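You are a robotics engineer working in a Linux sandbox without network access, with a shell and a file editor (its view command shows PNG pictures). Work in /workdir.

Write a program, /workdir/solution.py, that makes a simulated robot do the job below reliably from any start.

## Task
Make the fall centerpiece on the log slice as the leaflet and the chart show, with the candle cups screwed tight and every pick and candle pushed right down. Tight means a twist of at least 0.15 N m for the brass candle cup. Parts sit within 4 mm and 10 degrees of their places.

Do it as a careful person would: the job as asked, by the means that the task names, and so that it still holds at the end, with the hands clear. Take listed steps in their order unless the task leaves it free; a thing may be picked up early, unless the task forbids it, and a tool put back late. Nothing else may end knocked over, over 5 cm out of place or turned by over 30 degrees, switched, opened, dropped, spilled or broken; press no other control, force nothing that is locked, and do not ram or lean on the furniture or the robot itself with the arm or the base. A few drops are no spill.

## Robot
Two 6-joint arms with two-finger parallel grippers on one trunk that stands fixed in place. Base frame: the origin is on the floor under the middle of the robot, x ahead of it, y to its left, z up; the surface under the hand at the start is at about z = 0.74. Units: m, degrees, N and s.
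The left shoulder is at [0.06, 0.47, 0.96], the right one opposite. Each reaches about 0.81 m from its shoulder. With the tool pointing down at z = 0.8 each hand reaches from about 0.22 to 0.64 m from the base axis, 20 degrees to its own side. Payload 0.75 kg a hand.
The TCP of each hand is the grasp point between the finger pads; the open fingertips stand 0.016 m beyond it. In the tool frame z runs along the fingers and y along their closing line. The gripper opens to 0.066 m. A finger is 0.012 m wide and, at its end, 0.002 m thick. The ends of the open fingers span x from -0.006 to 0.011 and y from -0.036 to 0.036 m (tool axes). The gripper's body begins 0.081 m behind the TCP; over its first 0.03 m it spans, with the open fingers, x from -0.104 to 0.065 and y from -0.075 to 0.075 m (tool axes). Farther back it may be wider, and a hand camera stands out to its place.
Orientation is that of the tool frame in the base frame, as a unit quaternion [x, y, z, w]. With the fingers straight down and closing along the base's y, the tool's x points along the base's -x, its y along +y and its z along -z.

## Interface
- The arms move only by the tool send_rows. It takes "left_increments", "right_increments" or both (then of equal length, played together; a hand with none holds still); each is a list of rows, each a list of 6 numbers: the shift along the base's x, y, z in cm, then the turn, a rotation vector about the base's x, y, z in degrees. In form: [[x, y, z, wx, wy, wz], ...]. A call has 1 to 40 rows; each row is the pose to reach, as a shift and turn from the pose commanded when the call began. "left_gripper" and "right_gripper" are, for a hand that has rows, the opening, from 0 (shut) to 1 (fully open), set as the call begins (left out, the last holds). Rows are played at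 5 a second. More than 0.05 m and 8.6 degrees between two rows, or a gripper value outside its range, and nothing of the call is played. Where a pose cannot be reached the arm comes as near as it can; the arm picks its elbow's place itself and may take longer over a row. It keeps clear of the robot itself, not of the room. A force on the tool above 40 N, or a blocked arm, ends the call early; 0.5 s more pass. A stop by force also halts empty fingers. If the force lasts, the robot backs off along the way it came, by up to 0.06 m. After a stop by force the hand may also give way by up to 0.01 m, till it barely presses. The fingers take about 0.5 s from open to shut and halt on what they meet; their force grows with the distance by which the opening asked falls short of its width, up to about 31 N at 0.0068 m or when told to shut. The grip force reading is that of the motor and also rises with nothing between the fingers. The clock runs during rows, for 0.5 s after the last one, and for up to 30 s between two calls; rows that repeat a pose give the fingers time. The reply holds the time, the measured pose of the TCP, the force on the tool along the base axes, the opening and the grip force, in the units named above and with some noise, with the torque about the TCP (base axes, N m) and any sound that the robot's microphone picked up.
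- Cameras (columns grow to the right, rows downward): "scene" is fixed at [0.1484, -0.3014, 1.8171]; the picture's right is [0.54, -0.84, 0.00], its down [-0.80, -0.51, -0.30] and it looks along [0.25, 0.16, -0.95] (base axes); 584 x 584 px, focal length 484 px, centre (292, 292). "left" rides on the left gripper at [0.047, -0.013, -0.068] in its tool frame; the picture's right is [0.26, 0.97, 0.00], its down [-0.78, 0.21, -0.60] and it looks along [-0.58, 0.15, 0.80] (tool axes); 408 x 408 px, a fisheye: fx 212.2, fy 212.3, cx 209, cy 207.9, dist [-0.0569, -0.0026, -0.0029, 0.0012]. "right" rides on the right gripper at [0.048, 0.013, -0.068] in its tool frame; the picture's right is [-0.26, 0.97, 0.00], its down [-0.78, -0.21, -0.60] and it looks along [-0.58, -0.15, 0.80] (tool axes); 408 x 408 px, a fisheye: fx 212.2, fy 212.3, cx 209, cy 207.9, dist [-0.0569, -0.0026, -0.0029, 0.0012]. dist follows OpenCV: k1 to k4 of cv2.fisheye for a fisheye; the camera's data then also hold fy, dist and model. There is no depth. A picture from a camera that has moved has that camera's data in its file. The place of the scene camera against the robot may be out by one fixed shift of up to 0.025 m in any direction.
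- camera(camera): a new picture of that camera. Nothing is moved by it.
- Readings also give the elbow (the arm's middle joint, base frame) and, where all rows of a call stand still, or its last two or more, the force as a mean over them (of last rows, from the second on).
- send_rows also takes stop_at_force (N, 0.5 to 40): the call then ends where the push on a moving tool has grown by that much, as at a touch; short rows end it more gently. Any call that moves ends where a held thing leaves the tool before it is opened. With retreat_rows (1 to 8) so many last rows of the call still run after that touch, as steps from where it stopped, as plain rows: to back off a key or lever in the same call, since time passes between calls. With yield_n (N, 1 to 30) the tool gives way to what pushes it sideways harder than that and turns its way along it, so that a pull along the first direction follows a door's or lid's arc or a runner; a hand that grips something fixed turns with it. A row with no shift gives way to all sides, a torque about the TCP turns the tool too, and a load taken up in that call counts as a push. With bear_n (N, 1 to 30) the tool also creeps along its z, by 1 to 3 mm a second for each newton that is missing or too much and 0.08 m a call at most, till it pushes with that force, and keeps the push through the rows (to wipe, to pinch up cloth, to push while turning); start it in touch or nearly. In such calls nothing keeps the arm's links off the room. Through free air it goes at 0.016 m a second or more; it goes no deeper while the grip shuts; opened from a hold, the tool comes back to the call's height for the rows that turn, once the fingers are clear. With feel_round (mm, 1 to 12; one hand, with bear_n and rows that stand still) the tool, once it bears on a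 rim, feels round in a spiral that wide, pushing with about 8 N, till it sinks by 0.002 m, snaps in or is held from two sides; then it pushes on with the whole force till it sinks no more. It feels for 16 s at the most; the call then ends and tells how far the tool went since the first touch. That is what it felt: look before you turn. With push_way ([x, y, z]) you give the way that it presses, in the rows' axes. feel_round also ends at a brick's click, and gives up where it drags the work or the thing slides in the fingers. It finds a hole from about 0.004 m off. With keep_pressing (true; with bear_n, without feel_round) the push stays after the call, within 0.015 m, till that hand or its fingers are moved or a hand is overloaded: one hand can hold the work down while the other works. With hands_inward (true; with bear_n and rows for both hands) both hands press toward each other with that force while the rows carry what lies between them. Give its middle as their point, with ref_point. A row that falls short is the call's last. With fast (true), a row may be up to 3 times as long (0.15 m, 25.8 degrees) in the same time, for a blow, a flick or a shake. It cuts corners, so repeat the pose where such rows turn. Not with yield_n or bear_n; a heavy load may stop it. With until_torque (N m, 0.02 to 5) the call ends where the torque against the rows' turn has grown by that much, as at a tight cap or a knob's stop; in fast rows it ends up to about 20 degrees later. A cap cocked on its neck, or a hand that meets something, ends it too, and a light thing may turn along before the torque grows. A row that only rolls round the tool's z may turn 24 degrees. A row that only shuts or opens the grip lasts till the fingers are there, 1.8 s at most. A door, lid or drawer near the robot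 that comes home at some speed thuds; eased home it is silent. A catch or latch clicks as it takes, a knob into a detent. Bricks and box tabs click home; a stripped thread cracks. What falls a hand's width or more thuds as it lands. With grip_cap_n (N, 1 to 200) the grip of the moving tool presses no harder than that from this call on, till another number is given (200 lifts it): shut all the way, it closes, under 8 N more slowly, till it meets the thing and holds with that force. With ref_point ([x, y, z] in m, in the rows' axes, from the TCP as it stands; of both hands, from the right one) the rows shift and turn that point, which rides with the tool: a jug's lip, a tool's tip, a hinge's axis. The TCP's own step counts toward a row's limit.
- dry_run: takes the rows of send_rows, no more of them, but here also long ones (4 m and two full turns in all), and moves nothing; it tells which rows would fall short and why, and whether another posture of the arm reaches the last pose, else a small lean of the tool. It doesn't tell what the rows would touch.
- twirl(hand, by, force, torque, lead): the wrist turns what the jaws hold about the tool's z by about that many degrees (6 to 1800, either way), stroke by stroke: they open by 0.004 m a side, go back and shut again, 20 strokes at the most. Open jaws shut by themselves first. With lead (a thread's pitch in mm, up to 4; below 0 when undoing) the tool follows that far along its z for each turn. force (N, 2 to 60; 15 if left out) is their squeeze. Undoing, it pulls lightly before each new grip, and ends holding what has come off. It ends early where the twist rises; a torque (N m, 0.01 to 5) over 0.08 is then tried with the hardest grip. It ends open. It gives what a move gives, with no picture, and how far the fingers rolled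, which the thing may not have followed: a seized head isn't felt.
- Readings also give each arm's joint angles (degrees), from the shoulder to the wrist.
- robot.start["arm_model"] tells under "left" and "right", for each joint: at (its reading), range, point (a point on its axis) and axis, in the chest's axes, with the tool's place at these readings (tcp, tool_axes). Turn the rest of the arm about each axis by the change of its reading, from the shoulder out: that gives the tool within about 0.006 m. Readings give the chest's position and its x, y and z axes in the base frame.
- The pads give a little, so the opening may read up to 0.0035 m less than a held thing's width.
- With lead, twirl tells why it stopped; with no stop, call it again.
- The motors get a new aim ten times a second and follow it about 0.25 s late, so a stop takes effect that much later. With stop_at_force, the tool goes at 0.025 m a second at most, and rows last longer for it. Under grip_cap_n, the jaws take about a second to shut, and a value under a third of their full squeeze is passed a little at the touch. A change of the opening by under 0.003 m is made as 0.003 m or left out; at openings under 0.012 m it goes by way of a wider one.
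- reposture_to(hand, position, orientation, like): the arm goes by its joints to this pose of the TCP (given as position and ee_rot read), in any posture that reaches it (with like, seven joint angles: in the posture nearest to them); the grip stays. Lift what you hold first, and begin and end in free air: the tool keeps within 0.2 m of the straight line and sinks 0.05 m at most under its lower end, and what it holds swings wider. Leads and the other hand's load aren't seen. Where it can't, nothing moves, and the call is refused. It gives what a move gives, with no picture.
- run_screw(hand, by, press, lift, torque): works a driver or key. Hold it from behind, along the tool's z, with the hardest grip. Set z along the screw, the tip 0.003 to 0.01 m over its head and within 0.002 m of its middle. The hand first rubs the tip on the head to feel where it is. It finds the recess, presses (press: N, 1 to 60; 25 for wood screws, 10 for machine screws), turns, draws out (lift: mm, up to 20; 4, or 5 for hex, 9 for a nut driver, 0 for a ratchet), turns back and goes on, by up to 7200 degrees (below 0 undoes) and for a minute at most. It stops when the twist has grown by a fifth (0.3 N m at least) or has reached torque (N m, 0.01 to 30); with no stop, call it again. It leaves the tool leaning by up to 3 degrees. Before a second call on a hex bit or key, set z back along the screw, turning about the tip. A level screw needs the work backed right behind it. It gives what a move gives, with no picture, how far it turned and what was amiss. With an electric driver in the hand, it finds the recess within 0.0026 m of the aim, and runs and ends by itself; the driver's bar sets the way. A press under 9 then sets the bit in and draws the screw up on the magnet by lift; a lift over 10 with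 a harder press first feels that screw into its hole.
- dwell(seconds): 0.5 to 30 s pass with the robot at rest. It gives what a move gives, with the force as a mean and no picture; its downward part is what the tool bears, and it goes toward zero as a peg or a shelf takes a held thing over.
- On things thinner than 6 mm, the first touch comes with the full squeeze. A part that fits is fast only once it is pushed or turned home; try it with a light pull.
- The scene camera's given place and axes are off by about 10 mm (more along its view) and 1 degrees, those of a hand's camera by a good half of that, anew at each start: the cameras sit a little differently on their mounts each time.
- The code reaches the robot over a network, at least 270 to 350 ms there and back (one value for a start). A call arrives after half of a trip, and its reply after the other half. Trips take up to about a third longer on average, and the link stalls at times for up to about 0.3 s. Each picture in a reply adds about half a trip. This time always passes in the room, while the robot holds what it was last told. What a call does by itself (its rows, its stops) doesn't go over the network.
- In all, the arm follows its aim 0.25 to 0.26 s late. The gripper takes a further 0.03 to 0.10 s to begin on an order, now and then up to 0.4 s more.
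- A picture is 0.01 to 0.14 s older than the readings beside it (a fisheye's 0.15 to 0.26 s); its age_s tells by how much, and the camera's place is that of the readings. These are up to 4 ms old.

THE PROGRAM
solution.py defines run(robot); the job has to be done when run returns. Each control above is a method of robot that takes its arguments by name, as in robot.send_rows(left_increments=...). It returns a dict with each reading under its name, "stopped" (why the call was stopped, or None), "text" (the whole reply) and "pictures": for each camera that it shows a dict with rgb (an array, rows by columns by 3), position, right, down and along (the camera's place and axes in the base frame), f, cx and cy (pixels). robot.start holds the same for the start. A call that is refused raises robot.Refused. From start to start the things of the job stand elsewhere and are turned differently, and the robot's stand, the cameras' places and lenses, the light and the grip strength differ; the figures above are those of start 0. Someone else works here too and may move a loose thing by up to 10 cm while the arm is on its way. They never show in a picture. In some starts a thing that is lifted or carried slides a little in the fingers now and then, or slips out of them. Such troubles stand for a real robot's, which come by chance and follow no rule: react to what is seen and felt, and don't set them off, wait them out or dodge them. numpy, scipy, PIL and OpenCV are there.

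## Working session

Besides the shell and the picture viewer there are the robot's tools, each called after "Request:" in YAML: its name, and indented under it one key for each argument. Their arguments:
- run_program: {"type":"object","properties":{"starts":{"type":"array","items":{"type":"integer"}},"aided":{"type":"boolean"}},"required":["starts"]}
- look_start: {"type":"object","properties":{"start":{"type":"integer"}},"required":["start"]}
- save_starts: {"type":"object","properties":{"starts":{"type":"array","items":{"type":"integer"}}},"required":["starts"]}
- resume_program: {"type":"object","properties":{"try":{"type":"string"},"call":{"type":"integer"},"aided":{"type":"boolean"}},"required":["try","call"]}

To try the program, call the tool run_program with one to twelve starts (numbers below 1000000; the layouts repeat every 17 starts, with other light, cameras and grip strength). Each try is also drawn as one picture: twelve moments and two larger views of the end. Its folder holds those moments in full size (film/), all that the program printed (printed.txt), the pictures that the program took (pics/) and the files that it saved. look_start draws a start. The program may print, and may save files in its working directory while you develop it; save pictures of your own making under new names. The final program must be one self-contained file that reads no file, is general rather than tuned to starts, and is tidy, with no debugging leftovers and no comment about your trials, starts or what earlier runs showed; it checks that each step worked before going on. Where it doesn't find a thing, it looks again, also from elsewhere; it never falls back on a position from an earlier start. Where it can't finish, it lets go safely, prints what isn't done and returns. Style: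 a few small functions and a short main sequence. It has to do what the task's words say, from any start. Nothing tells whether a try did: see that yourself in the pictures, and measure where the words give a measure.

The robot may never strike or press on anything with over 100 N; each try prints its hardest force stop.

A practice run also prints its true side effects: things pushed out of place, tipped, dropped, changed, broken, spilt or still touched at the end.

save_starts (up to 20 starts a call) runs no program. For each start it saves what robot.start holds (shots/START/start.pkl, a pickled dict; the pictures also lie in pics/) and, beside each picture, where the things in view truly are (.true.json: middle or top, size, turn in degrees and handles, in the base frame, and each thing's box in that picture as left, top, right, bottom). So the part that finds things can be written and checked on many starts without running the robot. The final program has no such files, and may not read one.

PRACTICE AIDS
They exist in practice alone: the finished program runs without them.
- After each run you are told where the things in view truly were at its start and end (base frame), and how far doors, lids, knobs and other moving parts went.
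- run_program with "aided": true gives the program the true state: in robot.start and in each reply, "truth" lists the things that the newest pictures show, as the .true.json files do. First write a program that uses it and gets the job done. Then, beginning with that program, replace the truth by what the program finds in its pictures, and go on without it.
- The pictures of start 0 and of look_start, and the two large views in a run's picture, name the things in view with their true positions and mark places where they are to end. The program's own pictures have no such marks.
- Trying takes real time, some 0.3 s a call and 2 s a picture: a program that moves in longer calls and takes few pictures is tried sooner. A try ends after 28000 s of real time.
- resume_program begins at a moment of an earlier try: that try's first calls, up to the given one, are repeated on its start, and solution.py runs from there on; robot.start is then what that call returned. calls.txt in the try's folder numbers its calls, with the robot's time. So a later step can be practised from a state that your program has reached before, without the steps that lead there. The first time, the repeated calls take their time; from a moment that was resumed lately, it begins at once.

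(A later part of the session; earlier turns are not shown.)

```bash
cd /workdir; wc -l src/*.py dev/*.py; cat src/a_geometry.py src/b_arm.py
```

```text
  180 src/a_geometry.py
  185 src/b_arm.py
  176 src/c_log.py
   80 src/d_parts.py
  189 src/e_vision.py
   71 src/f_survey.py
  199 src/g_plan.py
  131 src/h_handle.py
   92 src/i_regrip.py
  149 src/j_insert.py
   70 src/k_main.py
   24 dev/base.py
    3 dev/ed.py
   64 dev/geo.py
  119 dev/kit.py
   39 dev/pnp.py
   10 dev/truth.py
 1781 total
"""Makes the fall centerpiece on the log slice."""
from functools import lru_cache

import cv2
import numpy as np
from scipy import ndimage
from scipy.optimize import least_squares
from scipy.spatial.distance import cdist
from scipy.spatial.transform import Rotation

TABLE_Z = 0.74
RACK_Z = 0.768
LOG_Z = 0.772
LOG_RADIUS = 0.15
UP = np.array([0.0, 0.0, 1.0])
STATION = np.array([0.33, 0.0, 1.04])  # where the hands meet


class Trouble(Exception):
    """A step did not work."""


# ---------------------------------------------------------------- geometry

def unit(v):
    v = np.asarray(v, float)
    return v / (np.linalg.norm(v, axis=-1, keepdims=True) + 1e-12)


def norm(v):
    return np.linalg.norm(v, axis=-1)


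def angle(a, b):
    """Degrees between two directions."""
    return np.degrees(np.arccos(np.clip(np.sum(unit(a) * unit(b), -1), -1, 1)))


def turn(vector):
    return cv2.Rodrigues(np.array(vector, float))[0]


def turn_vector(R):
    return cv2.Rodrigues(np.ascontiguousarray(R))[0].ravel()


def rot_y(a):
    c, s = np.cos(a), np.sin(a)
    return np.array([[c, 0, s], [0, 1, 0], [-s, 0, c]])


def rot_z(a):
    c, s = np.cos(a), np.sin(a)
    return np.array([[c, -s, 0], [s, c, 0], [0, 0, 1]])


def pose(p, R=np.eye(3)):
    T = np.eye(4)
    T[:3, :3], T[:3, 3] = R, p
    return T


def pose6(v):
    return pose(v[:3], turn(v[3:6]))


def inverse(T):
    return pose(-T[:3, :3].T @ T[:3, 3], T[:3, :3].T)


def apply(T, points):
    return np.asarray(points) @ T[:3, :3].T + T[:3, 3]


def shifted(T, by):
    return pose(T[:3, 3] + by, T[:3, :3])


def align(a, b):
    """The smallest turn that takes direction a to direction b."""
    return turn(unit(np.cross(a, b)) * np.radians(angle(a, b)))


def hand_turn(heading, lean=0.0):
    """Tool axes: fingers down, then leant by `lean` toward `heading`, the camera's way of looking."""
    return rot_z(np.radians(heading)) @ rot_y(np.radians(180 - lean))


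def heading_of(v):
    return np.degrees(np.arctan2(v[1], v[0]))


def level(heading):
    return np.array([np.cos(np.radians(heading)), np.sin(np.radians(heading)), 0.0])


def across(axis):
    """Two unit vectors square to the axis."""
    u = unit(np.cross(axis, UP if abs(axis[2]) < 0.9 else [1, 0, 0]))
    return u, np.cross(axis, u)


def ring(radius, degrees):
    """Points of the log's frame at these angles from the sign's slot."""
    a = np.radians(degrees)
    return -radius * np.c_[np.cos(a), np.sin(a), 0 * a]


HOLE_ANGLES = 32 + 26.9 * np.arange(6)
HOLES = ring(0.12, np.r_[0, HOLE_ANGLES, -HOLE_ANGLES])
STUDS = ring(0.042, [60, 180, -60])


# -------------------------------------------------------------- kinematics

SIDE = {"left": 1, "right": -1}
LINKS = np.array([[0, 0, 0], [0.05955, 0, 0.3], [0, 0, 0.2], [0, 0, 0.1], [0, 0, 0.1047], [0, 0, 0.0951]])
JOINT_TURNS = (rot_z, rot_y, rot_y, rot_z, rot_y, rot_z)
JOINT_LOW = np.radians([-170, -100, 30, -120, 14, -168])
JOINT_HIGH = np.radians([170, 67, 160, 120, 120, 168])
JOINT_PLAY = np.radians([0.2, 0.5, 0.25, 0.05, 0.05, 0.1])
STIFFNESS = np.array([73, 235, 280, 40, 87, 8.0])
MOUNTS = {"left": [0.0486, -0.0135, -0.0676, -0.5433, -0.4165, 1.264],
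          "right": [0.0479, 0.0126, -0.0672, -0.4486, -0.5817, 1.7588]}


def shoulder(hand):
    return np.array([0.06, 0.47 * SIDE[hand], 0.96])


def chain(hand, q):
    """The places of the joints, and the tool's pose."""
    R, points = np.eye(3), [shoulder(hand)]
    for joint, link, a in zip(JOINT_TURNS, LINKS, q):
        R = R @ joint(a)
        points.append(points[-1] + R @ link)
    return np.array(points), pose(points[-1], R)


def forward(hand, q):
    return chain(hand, q)[1]


def backward(hand, T):
    """Joint angles for a tool pose, elbow up; None beyond reach."""
    w = T[:3, 3] - 0.1998 * T[:3, 2] - shoulder(hand)
    upper, fore, bend = np.hypot(0.05955, 0.3), 0.3, np.arctan2(0.05955, 0.3)
    c = (w @ w - upper ** 2 - fore ** 2) / (2 * upper * fore)
    if abs(c) > 1:
        return None
    e = np.arccos(c)
    q1 = np.arctan2(w[1], w[0])
    q2 = np.arctan2(np.hypot(w[0], w[1]), w[2]) - np.arctan2(fore * np.sin(e), upper + fore * c) - bend
    M = (rot_z(q1) @ rot_y(q2 + e + bend)).T @ T[:3, :3]
    return np.array([q1, q2, e + bend, np.arctan2(M[1, 2], M[0, 2]),
                     np.arccos(np.clip(M[2, 2], -1, 1)), np.arctan2(M[2, 1], -M[2, 0])])


def reach(hand, T):
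    """Joint angles for a pose that lies well within the joints' ranges, else None."""
    q = backward(hand, T)
    return q if q is not None and (q > JOINT_LOW).all() and (q < JOINT_HIGH).all() else None


def joint_error(q, model):
    """True less read joint angles: fixed offsets, and a part that goes with the weight on each joint."""
    up = (rot_y(q[1] + q[2]) @ rot_z(q[3]) @ rot_y(q[4]))[2]
    fore = np.sin(q[1] + q[2])
    loads = [0, np.sin(q[1]), fore, fore * np.sin(q[3]) * np.sin(q[4]), up[0], 0]
    return model[:6] + model[12:18] * loads


def jacobian(hand, q, point):
    """How a point that rides on the tool, and the tool's turn, follow the joints (6 by 6)."""
    places, R, columns = chain(hand, q)[0], np.eye(3), []
    for joint, place, a in zip(JOINT_TURNS, places, q):
        axis = R[:, 1 if joint is rot_y else 2]
        columns.append(np.r_[np.cross(axis, point - place), axis])
        R = R @ joint(a)
    return np.array(columns).T
# ------------------------------------------------------- arms and cameras

class View:
    """A picture from a hand's camera, and where the camera truly was."""

    def __init__(self, arm, picture):
        self.arm, self.q, self.rgb = arm, arm.q, picture["rgb"]
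        self.hands = [(arm.other.tool, arm.other.width)]
        self.focal = np.array([picture["f"], picture["fy"]])
        self.centre = np.array([picture["cx"], picture["cy"]])
        self.dist = np.array(picture["dist"])
        u, _, v = np.linalg.svd(np.array([picture["right"], picture["down"], picture["along"]]).T)
        self.told = inverse(forward(arm.hand, arm.q)) @ pose(picture["position"], u @ v)
        self.tool, self.T = self.poses(arm.model)
        self.hands.append((self.tool, arm.width))

    def poses(self, model):
        """Where the tool and the camera were by this model of the arm's errors."""
        mount = pose6(MOUNTS[self.arm.hand])
        tool = forward(self.arm.hand, self.q + joint_error(self.q, model)) @ self.told @ inverse(mount)
        return tool, tool @ pose6(model[6:12]) @ mount

    def stretch(self, t):
        k, t2 = self.dist, t * t
        return 1 + t2 * (k[0] + t2 * (k[1] + t2 * (k[2] + t2 * k[3])))

    def project(self, points, T=None):
        p = apply(inverse(self.T if T is None else T), points)
        r = np.hypot(p[..., 0], p[..., 1]) + 1e-12
        t = np.minimum(np.arctan2(r, p[..., 2]), 1.5)
        return p[..., :2] * (t * self.stretch(t) / r)[..., None] * self.focal + self.centre

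    def rays(self, pixels):
        x = (np.asarray(pixels, float) - self.centre) / self.focal
        t = bent = norm(x) + 1e-12
        for _ in range(10):
            t = np.minimum(bent / self.stretch(t), 1.5)
        return np.concatenate([x * (np.sin(t) / bent)[..., None], np.cos(t)[..., None]], -1) @ self.T[:3, :3].T

    def on_level(self, pixels, z):
        d = self.rays(pixels)
        return self.T[:3, 3] + d * ((z - self.T[2, 3]) / np.minimum(d[..., 2], -1e-3))[..., None]


class Arm:
    """One arm, moved by its true pose: `model` holds the errors of its joints and of its camera's mount."""

    USUAL = np.r_[np.zeros(12), np.radians([0, 0.35, 0.1, 0.6, 0.65, 0])]
    SPREAD = np.r_[np.radians([2, 1.5, 1, 3, 3, 3]), [0.01] * 3, np.radians([0.5] * 3),
                   np.radians([0.001, 0.15, 0.2, 0.15, 0.15, 0.001])]

    def __init__(self, robot, hand):
        self.robot, self.hand = robot, hand
        self.model = self.USUAL.copy()
        self.other = None
        self.white = np.full(3, 120.0)
        self.read(robot.start)
        self.aim = self.q.copy()

    def read(self, reply):
        self.reply = reply
        self.q = np.radians(np.delete(reply[self.hand + "_joint angles"], 2))
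        self.q[[0, 3, 5]] *= -SIDE[self.hand]
        told = pose(reply[self.hand + "_position"], Rotation.from_quat(reply[self.hand + "_ee_rot"]).as_matrix())
        finer = backward(self.hand, told)
        if finer is not None and np.abs(finer - self.q).max() < 0.02:
            self.q = finer
        self.width = reply[self.hand + "_gripper_width"]
        self.force = np.array(reply[self.hand + "_force"])

    @property
    def joints(self):
        return self.q + joint_error(self.q, self.model)

    @property
    def tool(self):
        return forward(self.hand, self.joints)

    @property
    def camera_mount(self):
        return pose6(self.model[6:12]) @ pose6(MOUNTS[self.hand])

    def do(self, control, **arguments):
        reply = getattr(self.robot, control)(**arguments)
        self.read(reply)
        self.other.read(reply)
        return reply

    def rows(self, rows, opening=None, **options):
        options[self.hand + "_increments"] = [[float(x) for x in row] for row in rows]
        if opening is not None:
            options[self.hand + "_gripper"] = float(np.clip(opening / 0.066, 0, 1))
        return self.do("send_rows", **options)

    def look(self):
        return View(self, self.robot.camera(camera=self.hand)["pictures"][self.hand])

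    def follow(self, path, rest=1, **options):
        """Takes the joints through these true angles, each aimed ahead by its friction. False if stopped."""
        path = np.array([q - joint_error(q, self.model) for q in self.in_rows(path)])
        steps = np.diff(np.vstack([self.q, path]), axis=0)
        slack, aims = np.clip(self.aim - self.q, -2 * JOINT_PLAY - 0.004, 2 * JOINT_PLAY + 0.004), []
        self.aim = self.q + slack
        for q, step, left in zip(path, steps, path[-1] - path + steps):
            way = np.sign(np.where(np.abs(step) > 0.002, step, left * (np.abs(left) > 0.0008)))
            slack = np.where((way != 0) & (slack * way < JOINT_PLAY), JOINT_PLAY * way, slack)
            aims.append(q + slack)
        aims += aims[-1:] * rest
        for first in range(0, len(aims), 40):
            start, rows = forward(self.hand, self.aim), []
            for q in aims[first:first + 40]:
                T = forward(self.hand, q)
                rows.append(np.r_[100 * (T[:3, 3] - start[:3, 3]), np.degrees(turn_vector(T[:3, :3] @ start[:3, :3].T))])
            reply = self.rows(rows, **options)
            self.aim = aims[first:first + 40][-1]
            if "out of reach" in reply["text"]: note("OUT OF REACH", extra(reply))
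            if reply["stopped"] or "out of reach" in reply["text"]:
                self.aim = self.q.copy()
                return False
        return True

    def in_rows(self, path):
        """The path, with points put in where a step would be too long for one row."""
        points = [self.joints]
        for q in path:
            change = inverse(forward(self.hand, points[-1])) @ forward(self.hand, q)
            count = int(max(norm(change[:3, 3]) / 0.035, norm(turn_vector(change[:3, :3])) / 0.125)) + 1
            points += list(np.linspace(points[-1], q, count + 1)[1:])
        return points[1:]

    def swing(self, q, **options):
        """Moves by the joints, in free air."""
        start = self.joints
        poses = [forward(self.hand, start + s * (q - start)) for s in np.linspace(0, 1, 11)]
        need = max(max(norm(b[:3, 3] - a[:3, 3]) / 0.024, norm(turn_vector(b[:3, :3] @ a[:3, :3].T)) / 0.085)
                   for a, b in zip(poses, poses[1:]))
        self.aim = self.q + np.clip(self.aim - self.q, -JOINT_PLAY, JOINT_PLAY)
        return self.follow([start + s * (q - start) for s in eased(int(10 * need) + 2)], **options)

    def line(self, T, step=0.012, **options):
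        """Moves the tool along a straight line."""
        start = self.tool
        shift, twist = T[:3, 3] - start[:3, 3], turn_vector(T[:3, :3] @ start[:3, :3].T)
        count = int(max(norm(shift) / step, norm(twist) / 0.08)) + 1
        path = [backward(self.hand, pose(start[:3, 3] + s * shift, turn(s * twist) @ start[:3, :3])) for s in eased(count)]
        if any(q is None for q in path):
            raise Trouble("the way is out of reach")
        return self.follow(path, **options)

    def nudge(self, change, rest=1, **options):
        """Changes the joints' aims by a little."""
        a, b = forward(self.hand, self.aim), forward(self.hand, self.aim + change)
        row = np.r_[100 * (b[:3, 3] - a[:3, 3]), np.degrees(turn_vector(b[:3, :3] @ a[:3, :3].T))]
        self.aim = self.aim + change
        return self.rows([row / 2] + [row] * rest, **options)

    def steer(self, point, goal, down=0.0, push=0.0):
        """Joint change that brings a point of the tool over the goal, chiefly by the wrist, which has little
        friction, takes it `down` by so much and adds so many newtons of push."""
        place = apply(self.tool, point)
        J = jacobian(self.hand, self.joints, place)
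        freedom = np.array([0.15, 0.02, 0.02, 1, 1, 0.01])
        aside = freedom * (J[:2].T @ np.linalg.solve(J[:2] * freedom @ J[:2].T, 0.6 * (goal - place)[:2]))
        sink = J.T @ np.linalg.solve(J @ J.T + np.diag([1e-6] * 3 + [1e-2] * 3), [0, 0, -down, 0, 0, 0])
        return aside + sink - J[2] * push / STIFFNESS

    def lower(self, point, goal, force=5.0):
        """Lets a point of the tool straight down to the goal; stops where it meets something. Gives its height."""
        for _ in range(40):
            height = apply(self.tool, point)[2]
            off = norm((apply(self.tool, point) - goal)[:2])
            if self.force[2] > force or height < goal[2] + 0.0005:
                break
            self.nudge(self.steer(point, goal, min(height - goal[2] + 0.0005, 0.0008 if off > 0.0012 else 0.0025)), rest=2)
        return apply(self.tool, point)[2]

    def grip(self, opening, force=200):
        """Opens or shuts the fingers; gives the opening that they come to."""
        self.rows([np.zeros(6)] * 3, opening=opening, grip_cap_n=force)
        return self.width


def eased(count):
    s = np.arange(1, count + 1) / count
    return 0.5 * s + 0.25 * (1 - np.cos(np.pi * s))
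```

```bash
cd /workdir; cat src/c_log.py src/d_parts.py
```

```text
# ---------------------------------------------- the log, and calibration on it

def dark_spots(rgb):
    """Middles of the small dark spots that have bare wood all round them."""
    rgb = rgb.astype(np.float32)
    grey = rgb @ np.float32([0.5, 0.4, 0.1])
    ground = cv2.morphologyEx(cv2.GaussianBlur(grey, (0, 0), 0.7), cv2.MORPH_CLOSE, disc(11))
    count, labels, stats, _ = cv2.connectedComponentsWithStats(((grey < 0.7 * ground) & (ground > 45)).astype(np.uint8))
    spots = []
    for i in range(1, count):
        x, y, w, h, area = stats[i]
        if area < 3 or max(w, h) > 44 or min(x, y) < 4 or max(x + w, y + h) > len(grey) - 4:
            continue
        box = np.s_[y - 4:y + h + 4, x - 4:x + w + 4]
        spot = (labels[box] == i).astype(np.uint8)
        near, wider, widest = (cv2.dilate(spot, np.ones((n, n), np.uint8)) > 0 for n in (3, 5, 7))
        rim, rim_grey = rgb[box][widest & ~wider], grey[box][widest & ~wider]
        wood = (rim[:, 0] > 1.15 * rim[:, 2]) & (rim[:, 1] > 0.66 * rim[:, 0]) & (rim_grey > 0.7 * np.median(rim_grey))
        weight = np.clip(0.85 - grey[box] / (np.median(rim_grey) + 1), 0, 0.6) * near
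        if wood.mean() > 0.95 and weight.max() > 0.2:
            rows, columns = np.mgrid[box]
            spots.append([np.average(columns, weights=weight), np.average(rows, weights=weight)])
    return np.array(spots).reshape(-1, 2)


def disc(radius):
    return cv2.getStructuringElement(cv2.MORPH_ELLIPSE, (2 * radius + 1, 2 * radius + 1))


def match_holes(view, spots, log, gates=(12, 6, 2), stiffness=(10, 3)):
    """Pairs spots with the log's holes, from a rough pose: the pose, the holes' numbers, their pixels."""
    x, weights = np.zeros(6), np.repeat(stiffness, 3)
    for gate in gates:
        gaps = norm(view.project(apply(log @ pose6(x), HOLES))[:, None] - spots[None])
        holes = np.flatnonzero(gaps.min(1, initial=1e3) < gate)
        if len(holes) < 3:
            return log, holes[:0], spots[:0]
        seen = spots[gaps[holes].argmin(1)]
        x = least_squares(lambda x: np.r_[(view.project(apply(log @ pose6(x), HOLES[holes])) - seen).ravel(),
                                          x * weights], x, loss="soft_l1", f_scale=0.5).x
    good = norm(view.project(apply(log @ pose6(x), HOLES[holes])) - seen) < 0.8
    return log @ pose6(x), holes[good], seen[good]


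def search_log(view, roughly=None):
    """Finds the ring of holes anywhere in a picture; `roughly`, a pose of the log, narrows its turn."""
    spots = dark_spots(view.rgb)
    places = view.on_level(spots, LOG_Z)
    guesses = []
    for a in places:
        for b in places:
            half = norm(b - a) / 2
            if 0.04 < half < 0.118:
                centre = (a + b) / 2 + np.cross(UP, unit(b - a)) * np.sqrt(0.12 ** 2 - half ** 2)
                guesses.append((np.maximum(0, 1 - np.abs(norm(places - centre) - 0.12) / 0.015).sum(), centre, a))
    best = (None, [], [])
    for _, centre, spot in sorted(guesses, key=lambda g: -g[0])[:3]:
        for hole in HOLES:
            R = rot_z(np.radians(heading_of(spot - centre) - heading_of(hole)))
            if roughly is None or angle(R[:, 0], roughly[:3, 0]) < 14:
                best = max(best, match_holes(view, spots, pose(centre, R), (16, 8, 3, 2)), key=lambda m: len(m[1]))
    return best


def camera_pose(arm, target, heading, lean, roll, distance, sight=(-0.33, 0, 0.94)):
    """The tool's pose from which its camera sees the target along `sight`, a direction in the tool's axes."""
    R = turn(level(heading) * np.radians(roll)) @ hand_turn(heading, lean)
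    return pose(target - R @ (unit(sight) * distance + arm.camera_mount[:3, 3]), R)


def within_reach(arm, T, lowest):
    """Joint angles for this pose, lifted and drawn toward the shoulder as far as need be."""
    T = shifted(T, UP * max(0, lowest - T[2, 3]))
    for _ in range(40):
        q = reach(arm.hand, T)
        if q is not None:
            return q
        T = shifted(T, 0.01 * unit(shoulder(arm.hand) - T[:3, 3]) * [1, 1, 0])
    return None


def park(arm):
    """Draws the arm back to its own side."""
    home = backward(arm.hand, pose([0.30, 0.47 * SIDE[arm.hand], 1.05], hand_turn(0)))
    risen = within_reach(arm, arm.tool, 0.97)
    if arm.tool[2, 3] < 0.96 and risen is not None:
        arm.line(forward(arm.hand, risen), step=0.02)
    if np.abs(home - arm.joints).max() > 0.05:
        arm.swing(home)


def at_station(arm, roll, point=np.zeros(3)):
    """The pose in which a hand points at the other, its last joint at `roll`, with a point of it at the station."""
    R = hand_turn(-90 * SIDE[arm.hand], 55)
    if roll is not None:
        R = R @ rot_z(np.radians(roll) - backward(arm.hand, pose(STATION, R))[5])
    return pose(STATION - R @ point, R)


def flat(log):
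    return pose(np.r_[log[:2, 3], LOG_Z], rot_z(np.radians(heading_of(log[:3, 0]))))


def find_log(arm):
    """Looks about for the log's ring of holes, then squarely at it; gives the log's rough pose."""
    for x, y in ((0.42, -0.08), (0.42, 0.05), (0.42, -0.22), (0.30, -0.08), (0.54, -0.08)):
        target = np.array([x, y, LOG_Z])
        for distance in (0.36, 0.28, 0.32):
            outward = heading_of(target - shoulder(arm.hand))
            arm.swing(within_reach(arm, camera_pose(arm, target, outward, 10, 0, distance), 0.95), rest=3)
            log, holes, _ = search_log(arm.look())
            if len(holes) >= 11 and 0 in holes:
                return flat(log)
            if len(holes) < 5:
                break
            target = flat(log)[:3, 3]
    raise Trouble("the log slice is not to be seen")


CALIBRATION_POSES = (
    (0, 0, 0, 0.26), (0, 30, 0, 0.30), (40, 25, 15, 0.24), (80, 0, 25, 0.22), (115, -20, 0, 0.25),
    (70, -25, -15, 0.30), (30, -20, 0, 0.22), (0, 5, -30, 0.24), (0, 35, 0, 0.22), (0, 5, 30, 0.24),
    (-30, -20, 0, 0.32), (-70, -25, 15, 0.22), (-115, -20, 0, 0.28), (-80, 0, -25, 0.24), (-40, 25, -15, 0.22),
    (0, 15, 0, 0.36))


def sight_log(arm, log):
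    """Looks at the log in many postures; gives (view, holes, pixels) for each."""
    sightings = []
    outward = heading_of(log[:3, 3] - shoulder(arm.hand))
    poses = [camera_pose(arm, log[:3, 3], outward + heading, *rest) for heading, *rest in CALIBRATION_POSES]
    for T in poses + [at_station(arm, roll) for roll in (165, 115, 65, -65, -115, -165)]:
        q = within_reach(arm, T, 0.93)
        if q is not None:
            arm.swing(q, rest=3)
            view = arm.look()
            _, holes, pixels = search_log(view, log)
            if len(holes) >= 6:
                sightings.append((view, holes, pixels))
    if len(sightings) < 8:
        raise Trouble("the %s camera saw too little of the log" % arm.hand)
    return sightings


def fit_arms(arms, sightings, log):
    """Fits both arms' errors and the log's place to the sightings; gives the log's pose and each one's misfit."""
    def unpack(x):
        models = {arm: Arm.USUAL + Arm.SPREAD * m for arm, m in zip(arms, x[3:].reshape(2, -1))}
        return models, log @ pose([0.05 * x[0], 0.05 * x[1], 0], rot_z(0.2 * x[2]))

    def misfits(x):
        models, place = unpack(x)
        return [(view.project(apply(place, HOLES[holes]), view.poses(models[view.arm])[1]) - pixels).ravel()
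                for view, holes, pixels in sightings]

    x = np.r_[0, 0, 0, np.concatenate([(arm.model - Arm.USUAL) / Arm.SPREAD for arm in arms])]
    for loss in ("soft_l1", "cauchy"):
        x = least_squares(lambda x: np.concatenate(misfits(x) + [0.7 * x]), x, loss=loss, max_nfev=40).x
    models, place = unpack(x)
    for arm in arms:
        arm.model = models[arm]
    return place, np.array([np.std(m) for m in misfits(x)])


def calibrate(arms):
    """Learns each arm's errors from its pictures of the log's holes; gives the log's pose."""
    sightings, log = [], None
    for arm in arms:
        park(arm.other)
        log = find_log(arm) if log is None else log
        sightings += sight_log(arm, log)
    log, misfits = fit_arms(arms, sightings, log)
    note("calibration", misfits.round(2), log[:3, 3], heading_of(log[:3, 0]), [arm.model for arm in arms])
    if np.median(misfits) > 0.8:
        raise Trouble("the arms could not be calibrated")
    return log
# ------------------------------------------------------------------- parts
# A part's frame lies where it is gripped; its z points to the end that goes into the hole.

def solid(*rings):
    """Points on a solid of revolution, from (z, radius) in mm."""
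    a = np.radians(np.arange(0, 360, 22.5))
    return np.vstack([np.c_[r * np.cos(a), r * np.sin(a), z + 0 * a] for z, r in rings]) / 1000


def block(x, y, z):
    """The corners of a box, from its spans in mm."""
    return np.stack(np.meshgrid(x, y, z), -1).reshape(-1, 3) / 1000


class Kind:
    """A sort of part: its head's colour and shape, how far its tip lies, its foot's colour and shape."""

    def __init__(self, name, count, colour, head, tip, squeeze, foot=None, foot_colour="green"):
        self.name, self.count, self.colour, self.head, self.squeeze = name, count, colour, head, squeeze
        self.tip = np.array([0, 0, tip / 1000])
        self.radius = norm(head[:, :2]).max()
        self.is_pick = foot is None
        self.foot = solid((tip - 22, 2), (tip, 2)) if foot is None else foot
        self.foot_colour = foot_colour
        self.body = np.vstack([self.head, self.foot])
        self.push = {"candle": 16, "candle cup": 4}.get(name, 9)


ROSE_HEAD = solid((-13, 12), (-4, 23), (4, 22), (11, 8))
PUMPKIN = Kind("pumpkin", 4, "orange", solid((-15, 11), (-9, 19), (0, 21), (9, 19), (15, 11)), 40, 25)
RED_ROSE = Kind("red rose", 2, "red", ROSE_HEAD, 42, 14)
WHITE_ROSE = Kind("white rose", 2, "white", ROSE_HEAD, 42, 14)
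HYDRANGEA = Kind("hydrangea", 2, "green", solid((-20, 7), (-12, 18), (0, 22), (12, 18), (19, 7)), 47, 14)
CONE = Kind("pine cone", 2, "brown", solid((-27, 5), (-12, 17), (5, 21), (18, 11)), 49, 25)
SIGN = Kind("sign", 1, "slate", block((-29, 29), (-3, 3), (-17.5, 17.5)), 43.5, 30,
            block((-8, 8), (-1.3, 1.3), (17.5, 43.5)), "wood")
CUP = Kind("candle cup", 3, "gold", solid((-15, 14.5), (18, 13.5)), 18, 30, solid((8, 13.5), (18, 13.5)), "gold")
CANDLE = Kind("candle", 3, "gold", solid((-29, 1.5), (-15, 9.5), (50, 9.5)), 79, 25, solid((20, 9.7), (79, 9.7)), "gold")
KINDS = (CUP, SIGN, PUMPKIN, RED_ROSE, WHITE_ROSE, HYDRANGEA, CONE, CANDLE)  # in the leaflet's order


class Part:
    """A part at its pose T; or in an arm's hand, at the pose `hold` in the tool's frame."""

    def __init__(self, kind, T, likeness):
        self.kind, self.T, self.likeness = kind, T, likeness
        self.seat = self.arm = self.hold = None

    @property
    def centre(self):
        return self.T[:3, 3]

    @property
    def axis(self):
        return self.T[:3, 2]

    @property
    def tilt(self):
        return angle(self.axis, -UP)


def distance_to(shape, T, points):
    """How far points lie outside a solid, taken as a drum (or a slab) with rounded edges."""
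    p = np.abs(apply(inverse(T), points) - [0, 0, (shape[:, 2].max() + shape[:, 2].min()) / 2])
    (length, radius), height = shape[:, :2].max(0), np.ptp(shape[:, 2]) / 2
    edge = 0.7 * min(radius, height) * (len(shape) > 32)
    a = np.hypot(np.maximum(p[..., 0] - length + radius, 0), p[..., 1]) - radius + edge
    b = p[..., 2] - height + edge
    return np.hypot(np.maximum(a, 0), np.maximum(b, 0)) + np.minimum(np.maximum(a, b), 0) - edge


def pointed(T, axis):
    """The pose, turned so that its z lies along the axis."""
    return pose(T[:3, 3], align(T[:3, 2], axis + 1e-6) @ T[:3, :3])


def directions(count):
    """Unit vectors spread evenly over the sphere."""
    z, a = np.linspace(-1, 1, count), 2.39996 * np.arange(count)
    return np.c_[np.sqrt(1 - z * z) * np.cos(a), np.sqrt(1 - z * z) * np.sin(a), z]
```

```bash
cd /workdir; cat src/e_vision.py src/f_survey.py
```

```text
# ------------------------------------------------------------------ seeing

ANY = (-9, 9)
COLOURS = {  # share of red, share of green, brightness against the table's, roughness
    "orange": ((0.48, 1), (0.283, 0.343), (0.35, 9), ANY),
    "red": ((0.40, 1), (0, 0.277), ANY, ANY),
    "green": ((0, 0.385), (0.362, 1), ANY, ANY),
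    "brown": ((0.385, 0.495), (0.287, 0.347), (-9, 0.48), ANY),
    "gold": ((0.42, 1), (0.354, 1), ANY, ANY),
    "wood": ((0.365, 0.46), (0.32, 0.37), (0.5, 9), ANY),
    "slate": ((0, 0.36), (0, 0.357), (-9, 0.52), ANY),
    "hollow": ((0.36, 1), ANY, (-9, 0.47), ANY),
    "white": ((0, 0.355), (0, 0.357), (0.55, 9), (0.016, 9)),
}
COLOUR_BLUR = np.float32([0.02, 0.015, 0.13, 0.016])
FINGER = ((14, 10, 4), (0, 12, 12), (-20, 20, 22), (-40, 28, 30), (-75, 30, 32))  # z, half width, thickness in mm


def blur(image, sigma):
    return cv2.GaussianBlur(image, (0, 0), sigma)


def table_grey(views):
    """What the table's grey looks like in these pictures."""
    c = np.vstack([view.rgb[clear_pixels(view) > 0][::23] for view in views]) + 1.0
    return np.median(c[(c.max(1) < 1.35 * c.min(1)) & (c.mean(1) > 70)], 0)


def clear_pixels(view):
    """1 where neither the lens's edge nor a finger of either hand is in the way."""
    size = len(view.rgb)
    clear = cv2.circle(np.zeros((size, size), np.uint8), (size // 2, size // 2), int(0.49 * size), 1, -1)
    clear[int(0.87 * size):] = 0
    for tool, width in view.hands:
        for side in (-1, 1):
            inner = 500 * width - 1.5
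            cuts = [block(np.linspace(-x, x, 5), side * (inner + np.linspace(0, t, 3)), z) for z, x, t in FINGER]
            for a, b in zip(cuts, cuts[1:]):
                points = apply(tool, np.vstack([a, b]))
                if angle(points.mean(0) - view.T[:3, 3], view.T[:3, 2]) < 75:
                    cv2.fillConvexPoly(clear, cv2.convexHull(view.project(points).astype(np.int32)), 0)
    return clear.astype(np.float32)


@lru_cache(maxsize=34)
def tones(view):
    """For each pixel: the four measures of COLOURS, and whether it is clear."""
    c = (blur(view.rgb.astype(np.float32), 0.7) + 2) / np.float32(view.arm.white)
    total = c.sum(2)
    red, green, light = c[..., 0] / total, c[..., 1] / total, np.log(total)
    grey = cv2.erode(np.float32((red < 0.355) & (green < 0.357) & (total > 1.4)), disc(2))
    smooth = blur(light * grey, 2) / (blur(grey, 2) + 1e-3)
    rough = blur(np.abs(light - smooth) * grey, 2.5) / (blur(grey, 2.5) + 0.1)
    return np.dstack([red, green, total / 3, rough]), clear_pixels(view)


def share(values, colour):
    """How far these tones are of the colour, from 0 to 1."""
    low, high = np.float32(COLOURS[colour]).T
    return np.clip(np.minimum(values - low, high - values) / COLOUR_BLUR + 0.5, 0, 1).prod(-1)


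def sample(image, view, points):
    pixels = view.project(points).astype(np.float32)
    return cv2.remap(image, pixels.reshape(len(pixels), -1, 2), None, cv2.INTER_LINEAR).reshape(
        pixels.shape[:-1] + image.shape[2:])


class Patch:
    """What a view shows round a point, on a plane square to the line of sight; all in the frame `frame`."""

    def __init__(self, view, point, half, frame=np.eye(4), count=44):
        self.eye = apply(inverse(frame), view.T[:3, 3])
        self.distance = norm(point - self.eye)
        self.axes = np.array([*across(unit(point - self.eye)), unit(point - self.eye)])
        self.half, self.count, self.step = half, count, 2 * half / (count - 1)
        self.grid = np.stack(np.meshgrid(*[np.linspace(-half, half, count)] * 2), -1).reshape(-1, 2)
        points = apply(frame, point + self.grid @ self.axes[:2])
        self.tones, self.clear = (sample(image, view, points) for image in tones(view))

    def coloured(self, colour):
        """Each sample's share of a colour; the sign's letters and a cup's hollow are filled in."""
        values = share(self.tones, colour)
        if colour in ("slate", "gold"):
            square = values.reshape(self.count, -1)
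            values = cv2.morphologyEx(square, cv2.MORPH_CLOSE, disc(round(0.008 / self.step))).ravel()
        return values

    def flat(self, points):
        p = (points - self.eye) @ self.axes.T
        return p[..., :2] * self.distance / p[..., 2:]

    def outside(self, points):
        """How far each sample lies outside the outline of a convex solid."""
        flat = self.flat(points)
        hull = flat[cv2.convexHull(np.float32(flat), returnPoints=False)[:, 0]]
        normals = unit((np.roll(hull, -1, 0) - hull)[:, ::-1] * [1, -1])
        return (self.grid @ normals.T - np.sum(hull * normals, 1)).max(1)

    def at(self, values, points):
        """Samples' values where these points show."""
        where = (self.flat(points) + self.half) / self.step
        return ndimage.map_coordinates(values.reshape(self.count, -1), np.moveaxis(where[..., ::-1], -1, 0), order=1)


def fit_solids(patches, pieces, T, turns=(0, 0, 0), edges=(0.004, 0.0012), shift=0.01, slack=0):
    """Moves a part till its outlines match the patches. Pieces are (colour, solid, solid whose outline doesn't
    count); `turns` and `shift` tell how far its pose may be out, `slack` how far all pictures may be out sideways.
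    Gives the pose and the likeness, from 0 to 1."""
    seen = np.concatenate([patch.coloured(colour) for colour, _, _ in pieces for patch in patches])
    clear = np.concatenate([patch.clear for patch in patches] * len(pieces)) > 0.5
    scale = np.r_[np.ones(3) * shift, np.radians(turns), slack]
    free = np.eye(7)[scale > 0] * scale

    def outside(x, which=1):
        x = x @ free
        return np.concatenate([np.ones(len(patch.grid)) if piece[which] is None else
                               patch.outside(apply(T @ pose6(x), piece[which]) + x[6] * patch.axes[0])
                               for piece in pieces for patch in patches])

    x = np.zeros(len(free))
    for edge in edges:
        used = clear & (outside(x) < 0.004 + 2 * edge) & (outside(x, 2) > 0.002)
        x = least_squares(lambda x: np.r_[(np.clip(0.5 - outside(x) / (2 * edge), 0, 1) - seen)[used], x],
                          x, max_nfev=8, xtol=1e-2, ftol=1e-3, x_scale=1.0).x
    inner, outer = used & (outside(x) < -0.0005), used & (outside(x) > 0.0015)
    if slack: note("   slack %.1f mm" % (1000 * (x @ free)[6]))
    return T @ pose6(x @ free), seen[inner].sum() / (inner.sum() + 5) - seen[outer].sum() / (outer.sum() + 5)


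def stem_direction(patches, kind, centre, ways):
    """Of these directions, the one along which a pick's stem shows best, and how well, from 0 to 1."""
    points = centre + ways[:, None] * (kind.tip[2] - np.array([0.016, 0.011, 0.006]))[:, None]
    found, tried = 0, 1
    for patch in patches:
        free = patch.clear * (norm(patch.grid - patch.flat(centre)) > (kind.radius + 0.002 if kind is HYDRANGEA else 0))
        free *= 1 - share(patch.tones, kind.colour) * (kind is not HYDRANGEA and kind is not WHITE_ROSE)
        found = found + patch.at(share(patch.tones, "green") * free, points).sum(1)
        tried = tried + patch.at(free, points).sum(1)
    score = found / (tried + 0.5 * len(patches))
    return unit(np.maximum(score - 0.7 * score.max(), 0) @ ways + 1e-9 * ways[0]), score.max()


def good_views(views, point, count):
    """The views that show a point best: near, and from different sides."""
    def worth(view):
        pixel = view.project(point)
        shown = norm(pixel - view.centre) < 185 and tones(view)[1][int(pixel[1]), int(pixel[0])]
        return shown * (1.5 - 0.01 * max(0, angle(point - view.T[:3, 3], -UP) - 40)) / norm(point - view.T[:3, 3])
    return [view for view in sorted(views, key=worth, reverse=True)[:count] if worth(view) > 0]


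def locate_pick(kind, views, point):
    head = [(kind.colour, kind.head, None)]
    patches = [Patch(view, point, 0.05, count=36) for view in views]
    T, likeness = fit_solids(patches, head, pose(point, hand_turn(90)), edges=(0.006, 0.002))
    if likeness < 0.4:
        return Part(kind, T, likeness)
    patches = [Patch(view, T[:3, 3], 0.048, count=56) for view in views]
    way, shown = stem_direction(patches, kind, T[:3, 3], directions(1500))
    if shown < 0.25:
        return Part(kind, T, likeness - 0.3 * (T[2, 3] < TABLE_Z + 0.02))
    both = head + [("green", kind.foot, kind.head)]
    T, _ = fit_solids(patches, both, pointed(T, way), (30, 30, 0), (0.003, 0.0015))
    return Part(kind, T, fit_solids(patches, head, T, edges=(0.002,))[1])


def lettering(patches, T, side):
    """How much chalk shows on one face of the sign."""
    face = apply(T, block(np.linspace(-14, 14, 9), 3 * side, np.linspace(-6, 12, 7)))
    facing = [patch for patch in patches if side * unit(patch.eye - T[:3, 3]) @ T[:3, 1] > 0.25]
    return np.mean([1 - patch.at(share(patch.tones, "slate"), face) for patch in facing]) if facing else 0


def locate(kind, views, point):
    """Fits a part of this kind near the point, however it stands or lies. None if fewer than two views show it."""
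    views = good_views(views, point, 6)
    if len(views) < 2:
        return None
    if kind.is_pick:
        return locate_pick(kind, views, point)
    patches = [Patch(view, point, 0.085 if kind is CANDLE else 0.05) for view in views]
    head = [(kind.colour, kind.head, solid((50, 12), (79, 12)) if kind is CANDLE else None)]
    part = Part(kind, *fit_solids(patches, head, pose(point, hand_turn(90)), (0, 0, 40 * (kind is SIGN))))
    if kind is SIGN:
        front, back = (lettering(patches, part.T, side) for side in (1, -1))
        part.T = part.T @ pose([0, 0, 0], rot_z(np.pi * (back > front + 0.1)))
        part.likeness -= 0.3 * (max(front, back) < 0.15)
    return part
# ------------------------------------------------------------------ survey

def sweep(arm, log):
    """Pictures of the table on this arm's side of the log, from a grid of places above it."""
    views, side = [], SIDE[arm.hand]
    for row, y in enumerate((0.10, 0.23, 0.36, 0.49)):
        for x in (-0.18, -0.07, 0.04, 0.15)[::(-1) ** row]:
            target = np.r_[log[:2, 3] + [x, y * side], TABLE_Z]
            outward = target - shoulder(arm.hand)
            lean = np.clip(90 * (norm(outward[:2]) - 0.38), -12, 25)
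            q = within_reach(arm, camera_pose(arm, target, heading_of(outward), lean, 0, 0.33, (-0.15, 0, 1)), 1.0)
            if q is not None:
                arm.swing(q, rest=3)
                views.append(arm.look())
    arm.white = table_grey(views)
    return views


def pile_up(views, layers, corner, shape, step):
    """Sums, at a lattice of points, the images that `layers` makes of each view."""
    axes = [c + s * np.arange(n) for c, n, s in zip(corner, shape, step)]
    total = np.zeros(shape + layers(views[0]).shape[2:], np.float32)
    for view in views:
        i, j = (np.flatnonzero(np.abs(axes[k] - view.T[k, 3]) < 0.33) for k in (0, 1))
        if len(i) and len(j):
            points = np.stack(np.meshgrid(axes[0][i], axes[1][j], axes[2], indexing="ij"), -1)
            total[i[0]:i[-1] + 1, j[0]:j[-1] + 1] += sample(layers(view), view, points)
    return total


def spot_parts(views, log, kind):
    """The parts of a kind that these views show, the likeliest first."""
    def layers(view):
        values, clear = tones(view)
        return np.dstack([share(values, kind.colour) * clear, clear])

    corner, step = np.r_[0.14, log[1, 3] - 0.68, 0.746], np.array([0.005, 0.005, 0.012])
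    total = pile_up(views, layers, corner, (int((log[0, 3] + 0.1) / 0.005), 272, 10), step)
    coloured, size = total[..., 0] / (total[..., 1] + 0.7), 1.8 if kind.is_pick else 1.0
    blob = ndimage.gaussian_filter(coloured, (size, size, 0.5)) - ndimage.gaussian_filter(coloured, (5, 5, 0.5))
    peaks = np.argwhere((blob == ndimage.maximum_filter(blob, (7, 7, 19))) & (blob > 0.2))
    peaks = sorted(peaks, key=lambda p: -blob[tuple(p)])[:kind.count + 5]
    found = [part for part in (locate(kind, views, corner + step * p) for p in peaks) if part]
    for part in found:
        x, _, z = part.centre
        on_the_chart = x > log[0, 3] + 0.17 + 0.58 * (z - TABLE_Z)
        too_high = z > LOG_Z + 0.01 + kind.tip[2] * np.cos(np.radians(min(part.tilt, 50)))
        too_low = min(z, apply(part.T, kind.tip)[2] + 0.022) < TABLE_Z
        part.likeness -= 0.45 * (on_the_chart or too_high or too_low or x < 0.17)
    parts = []
    for part in sorted(found, key=lambda part: -part.likeness):
        if part.likeness > 0.5 and all(norm(part.centre - p.centre) > 0.025 for p in parts):
            parts.append(part)
    return parts


def relief(views, log):
    """Heights of whatever stands on the table, from where the views' patterns agree: (corner, step, heights)."""
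    def layers(view):
        light = np.log(view.rgb.mean(2, dtype=np.float32) + 10)
        clear = cv2.erode(tones(view)[1], disc(4))
        pattern = np.tanh((blur(light, 1.8) - blur(light, 4.5)) / 0.03) * clear
        return np.dstack([pattern, pattern ** 2, clear])

    corner, step = np.r_[0.14, log[1, 3] - 0.75, TABLE_Z], 0.005
    total, squares, count = np.moveaxis(pile_up(views, layers, corner, (120, 300, 22), [step] * 3), -1, 0)
    pairs = np.maximum(count - 1, 0)
    agreement = (ndimage.gaussian_filter(total ** 2 - squares, 1.3)
                 / (ndimage.gaussian_filter((squares + 0.15 * count) * pairs, 1.3) + 3))
    heights = ndimage.median_filter(agreement.argmax(2) * (agreement.max(2) > 0.3), 3)
    return corner, step, TABLE_Z + step * heights
```

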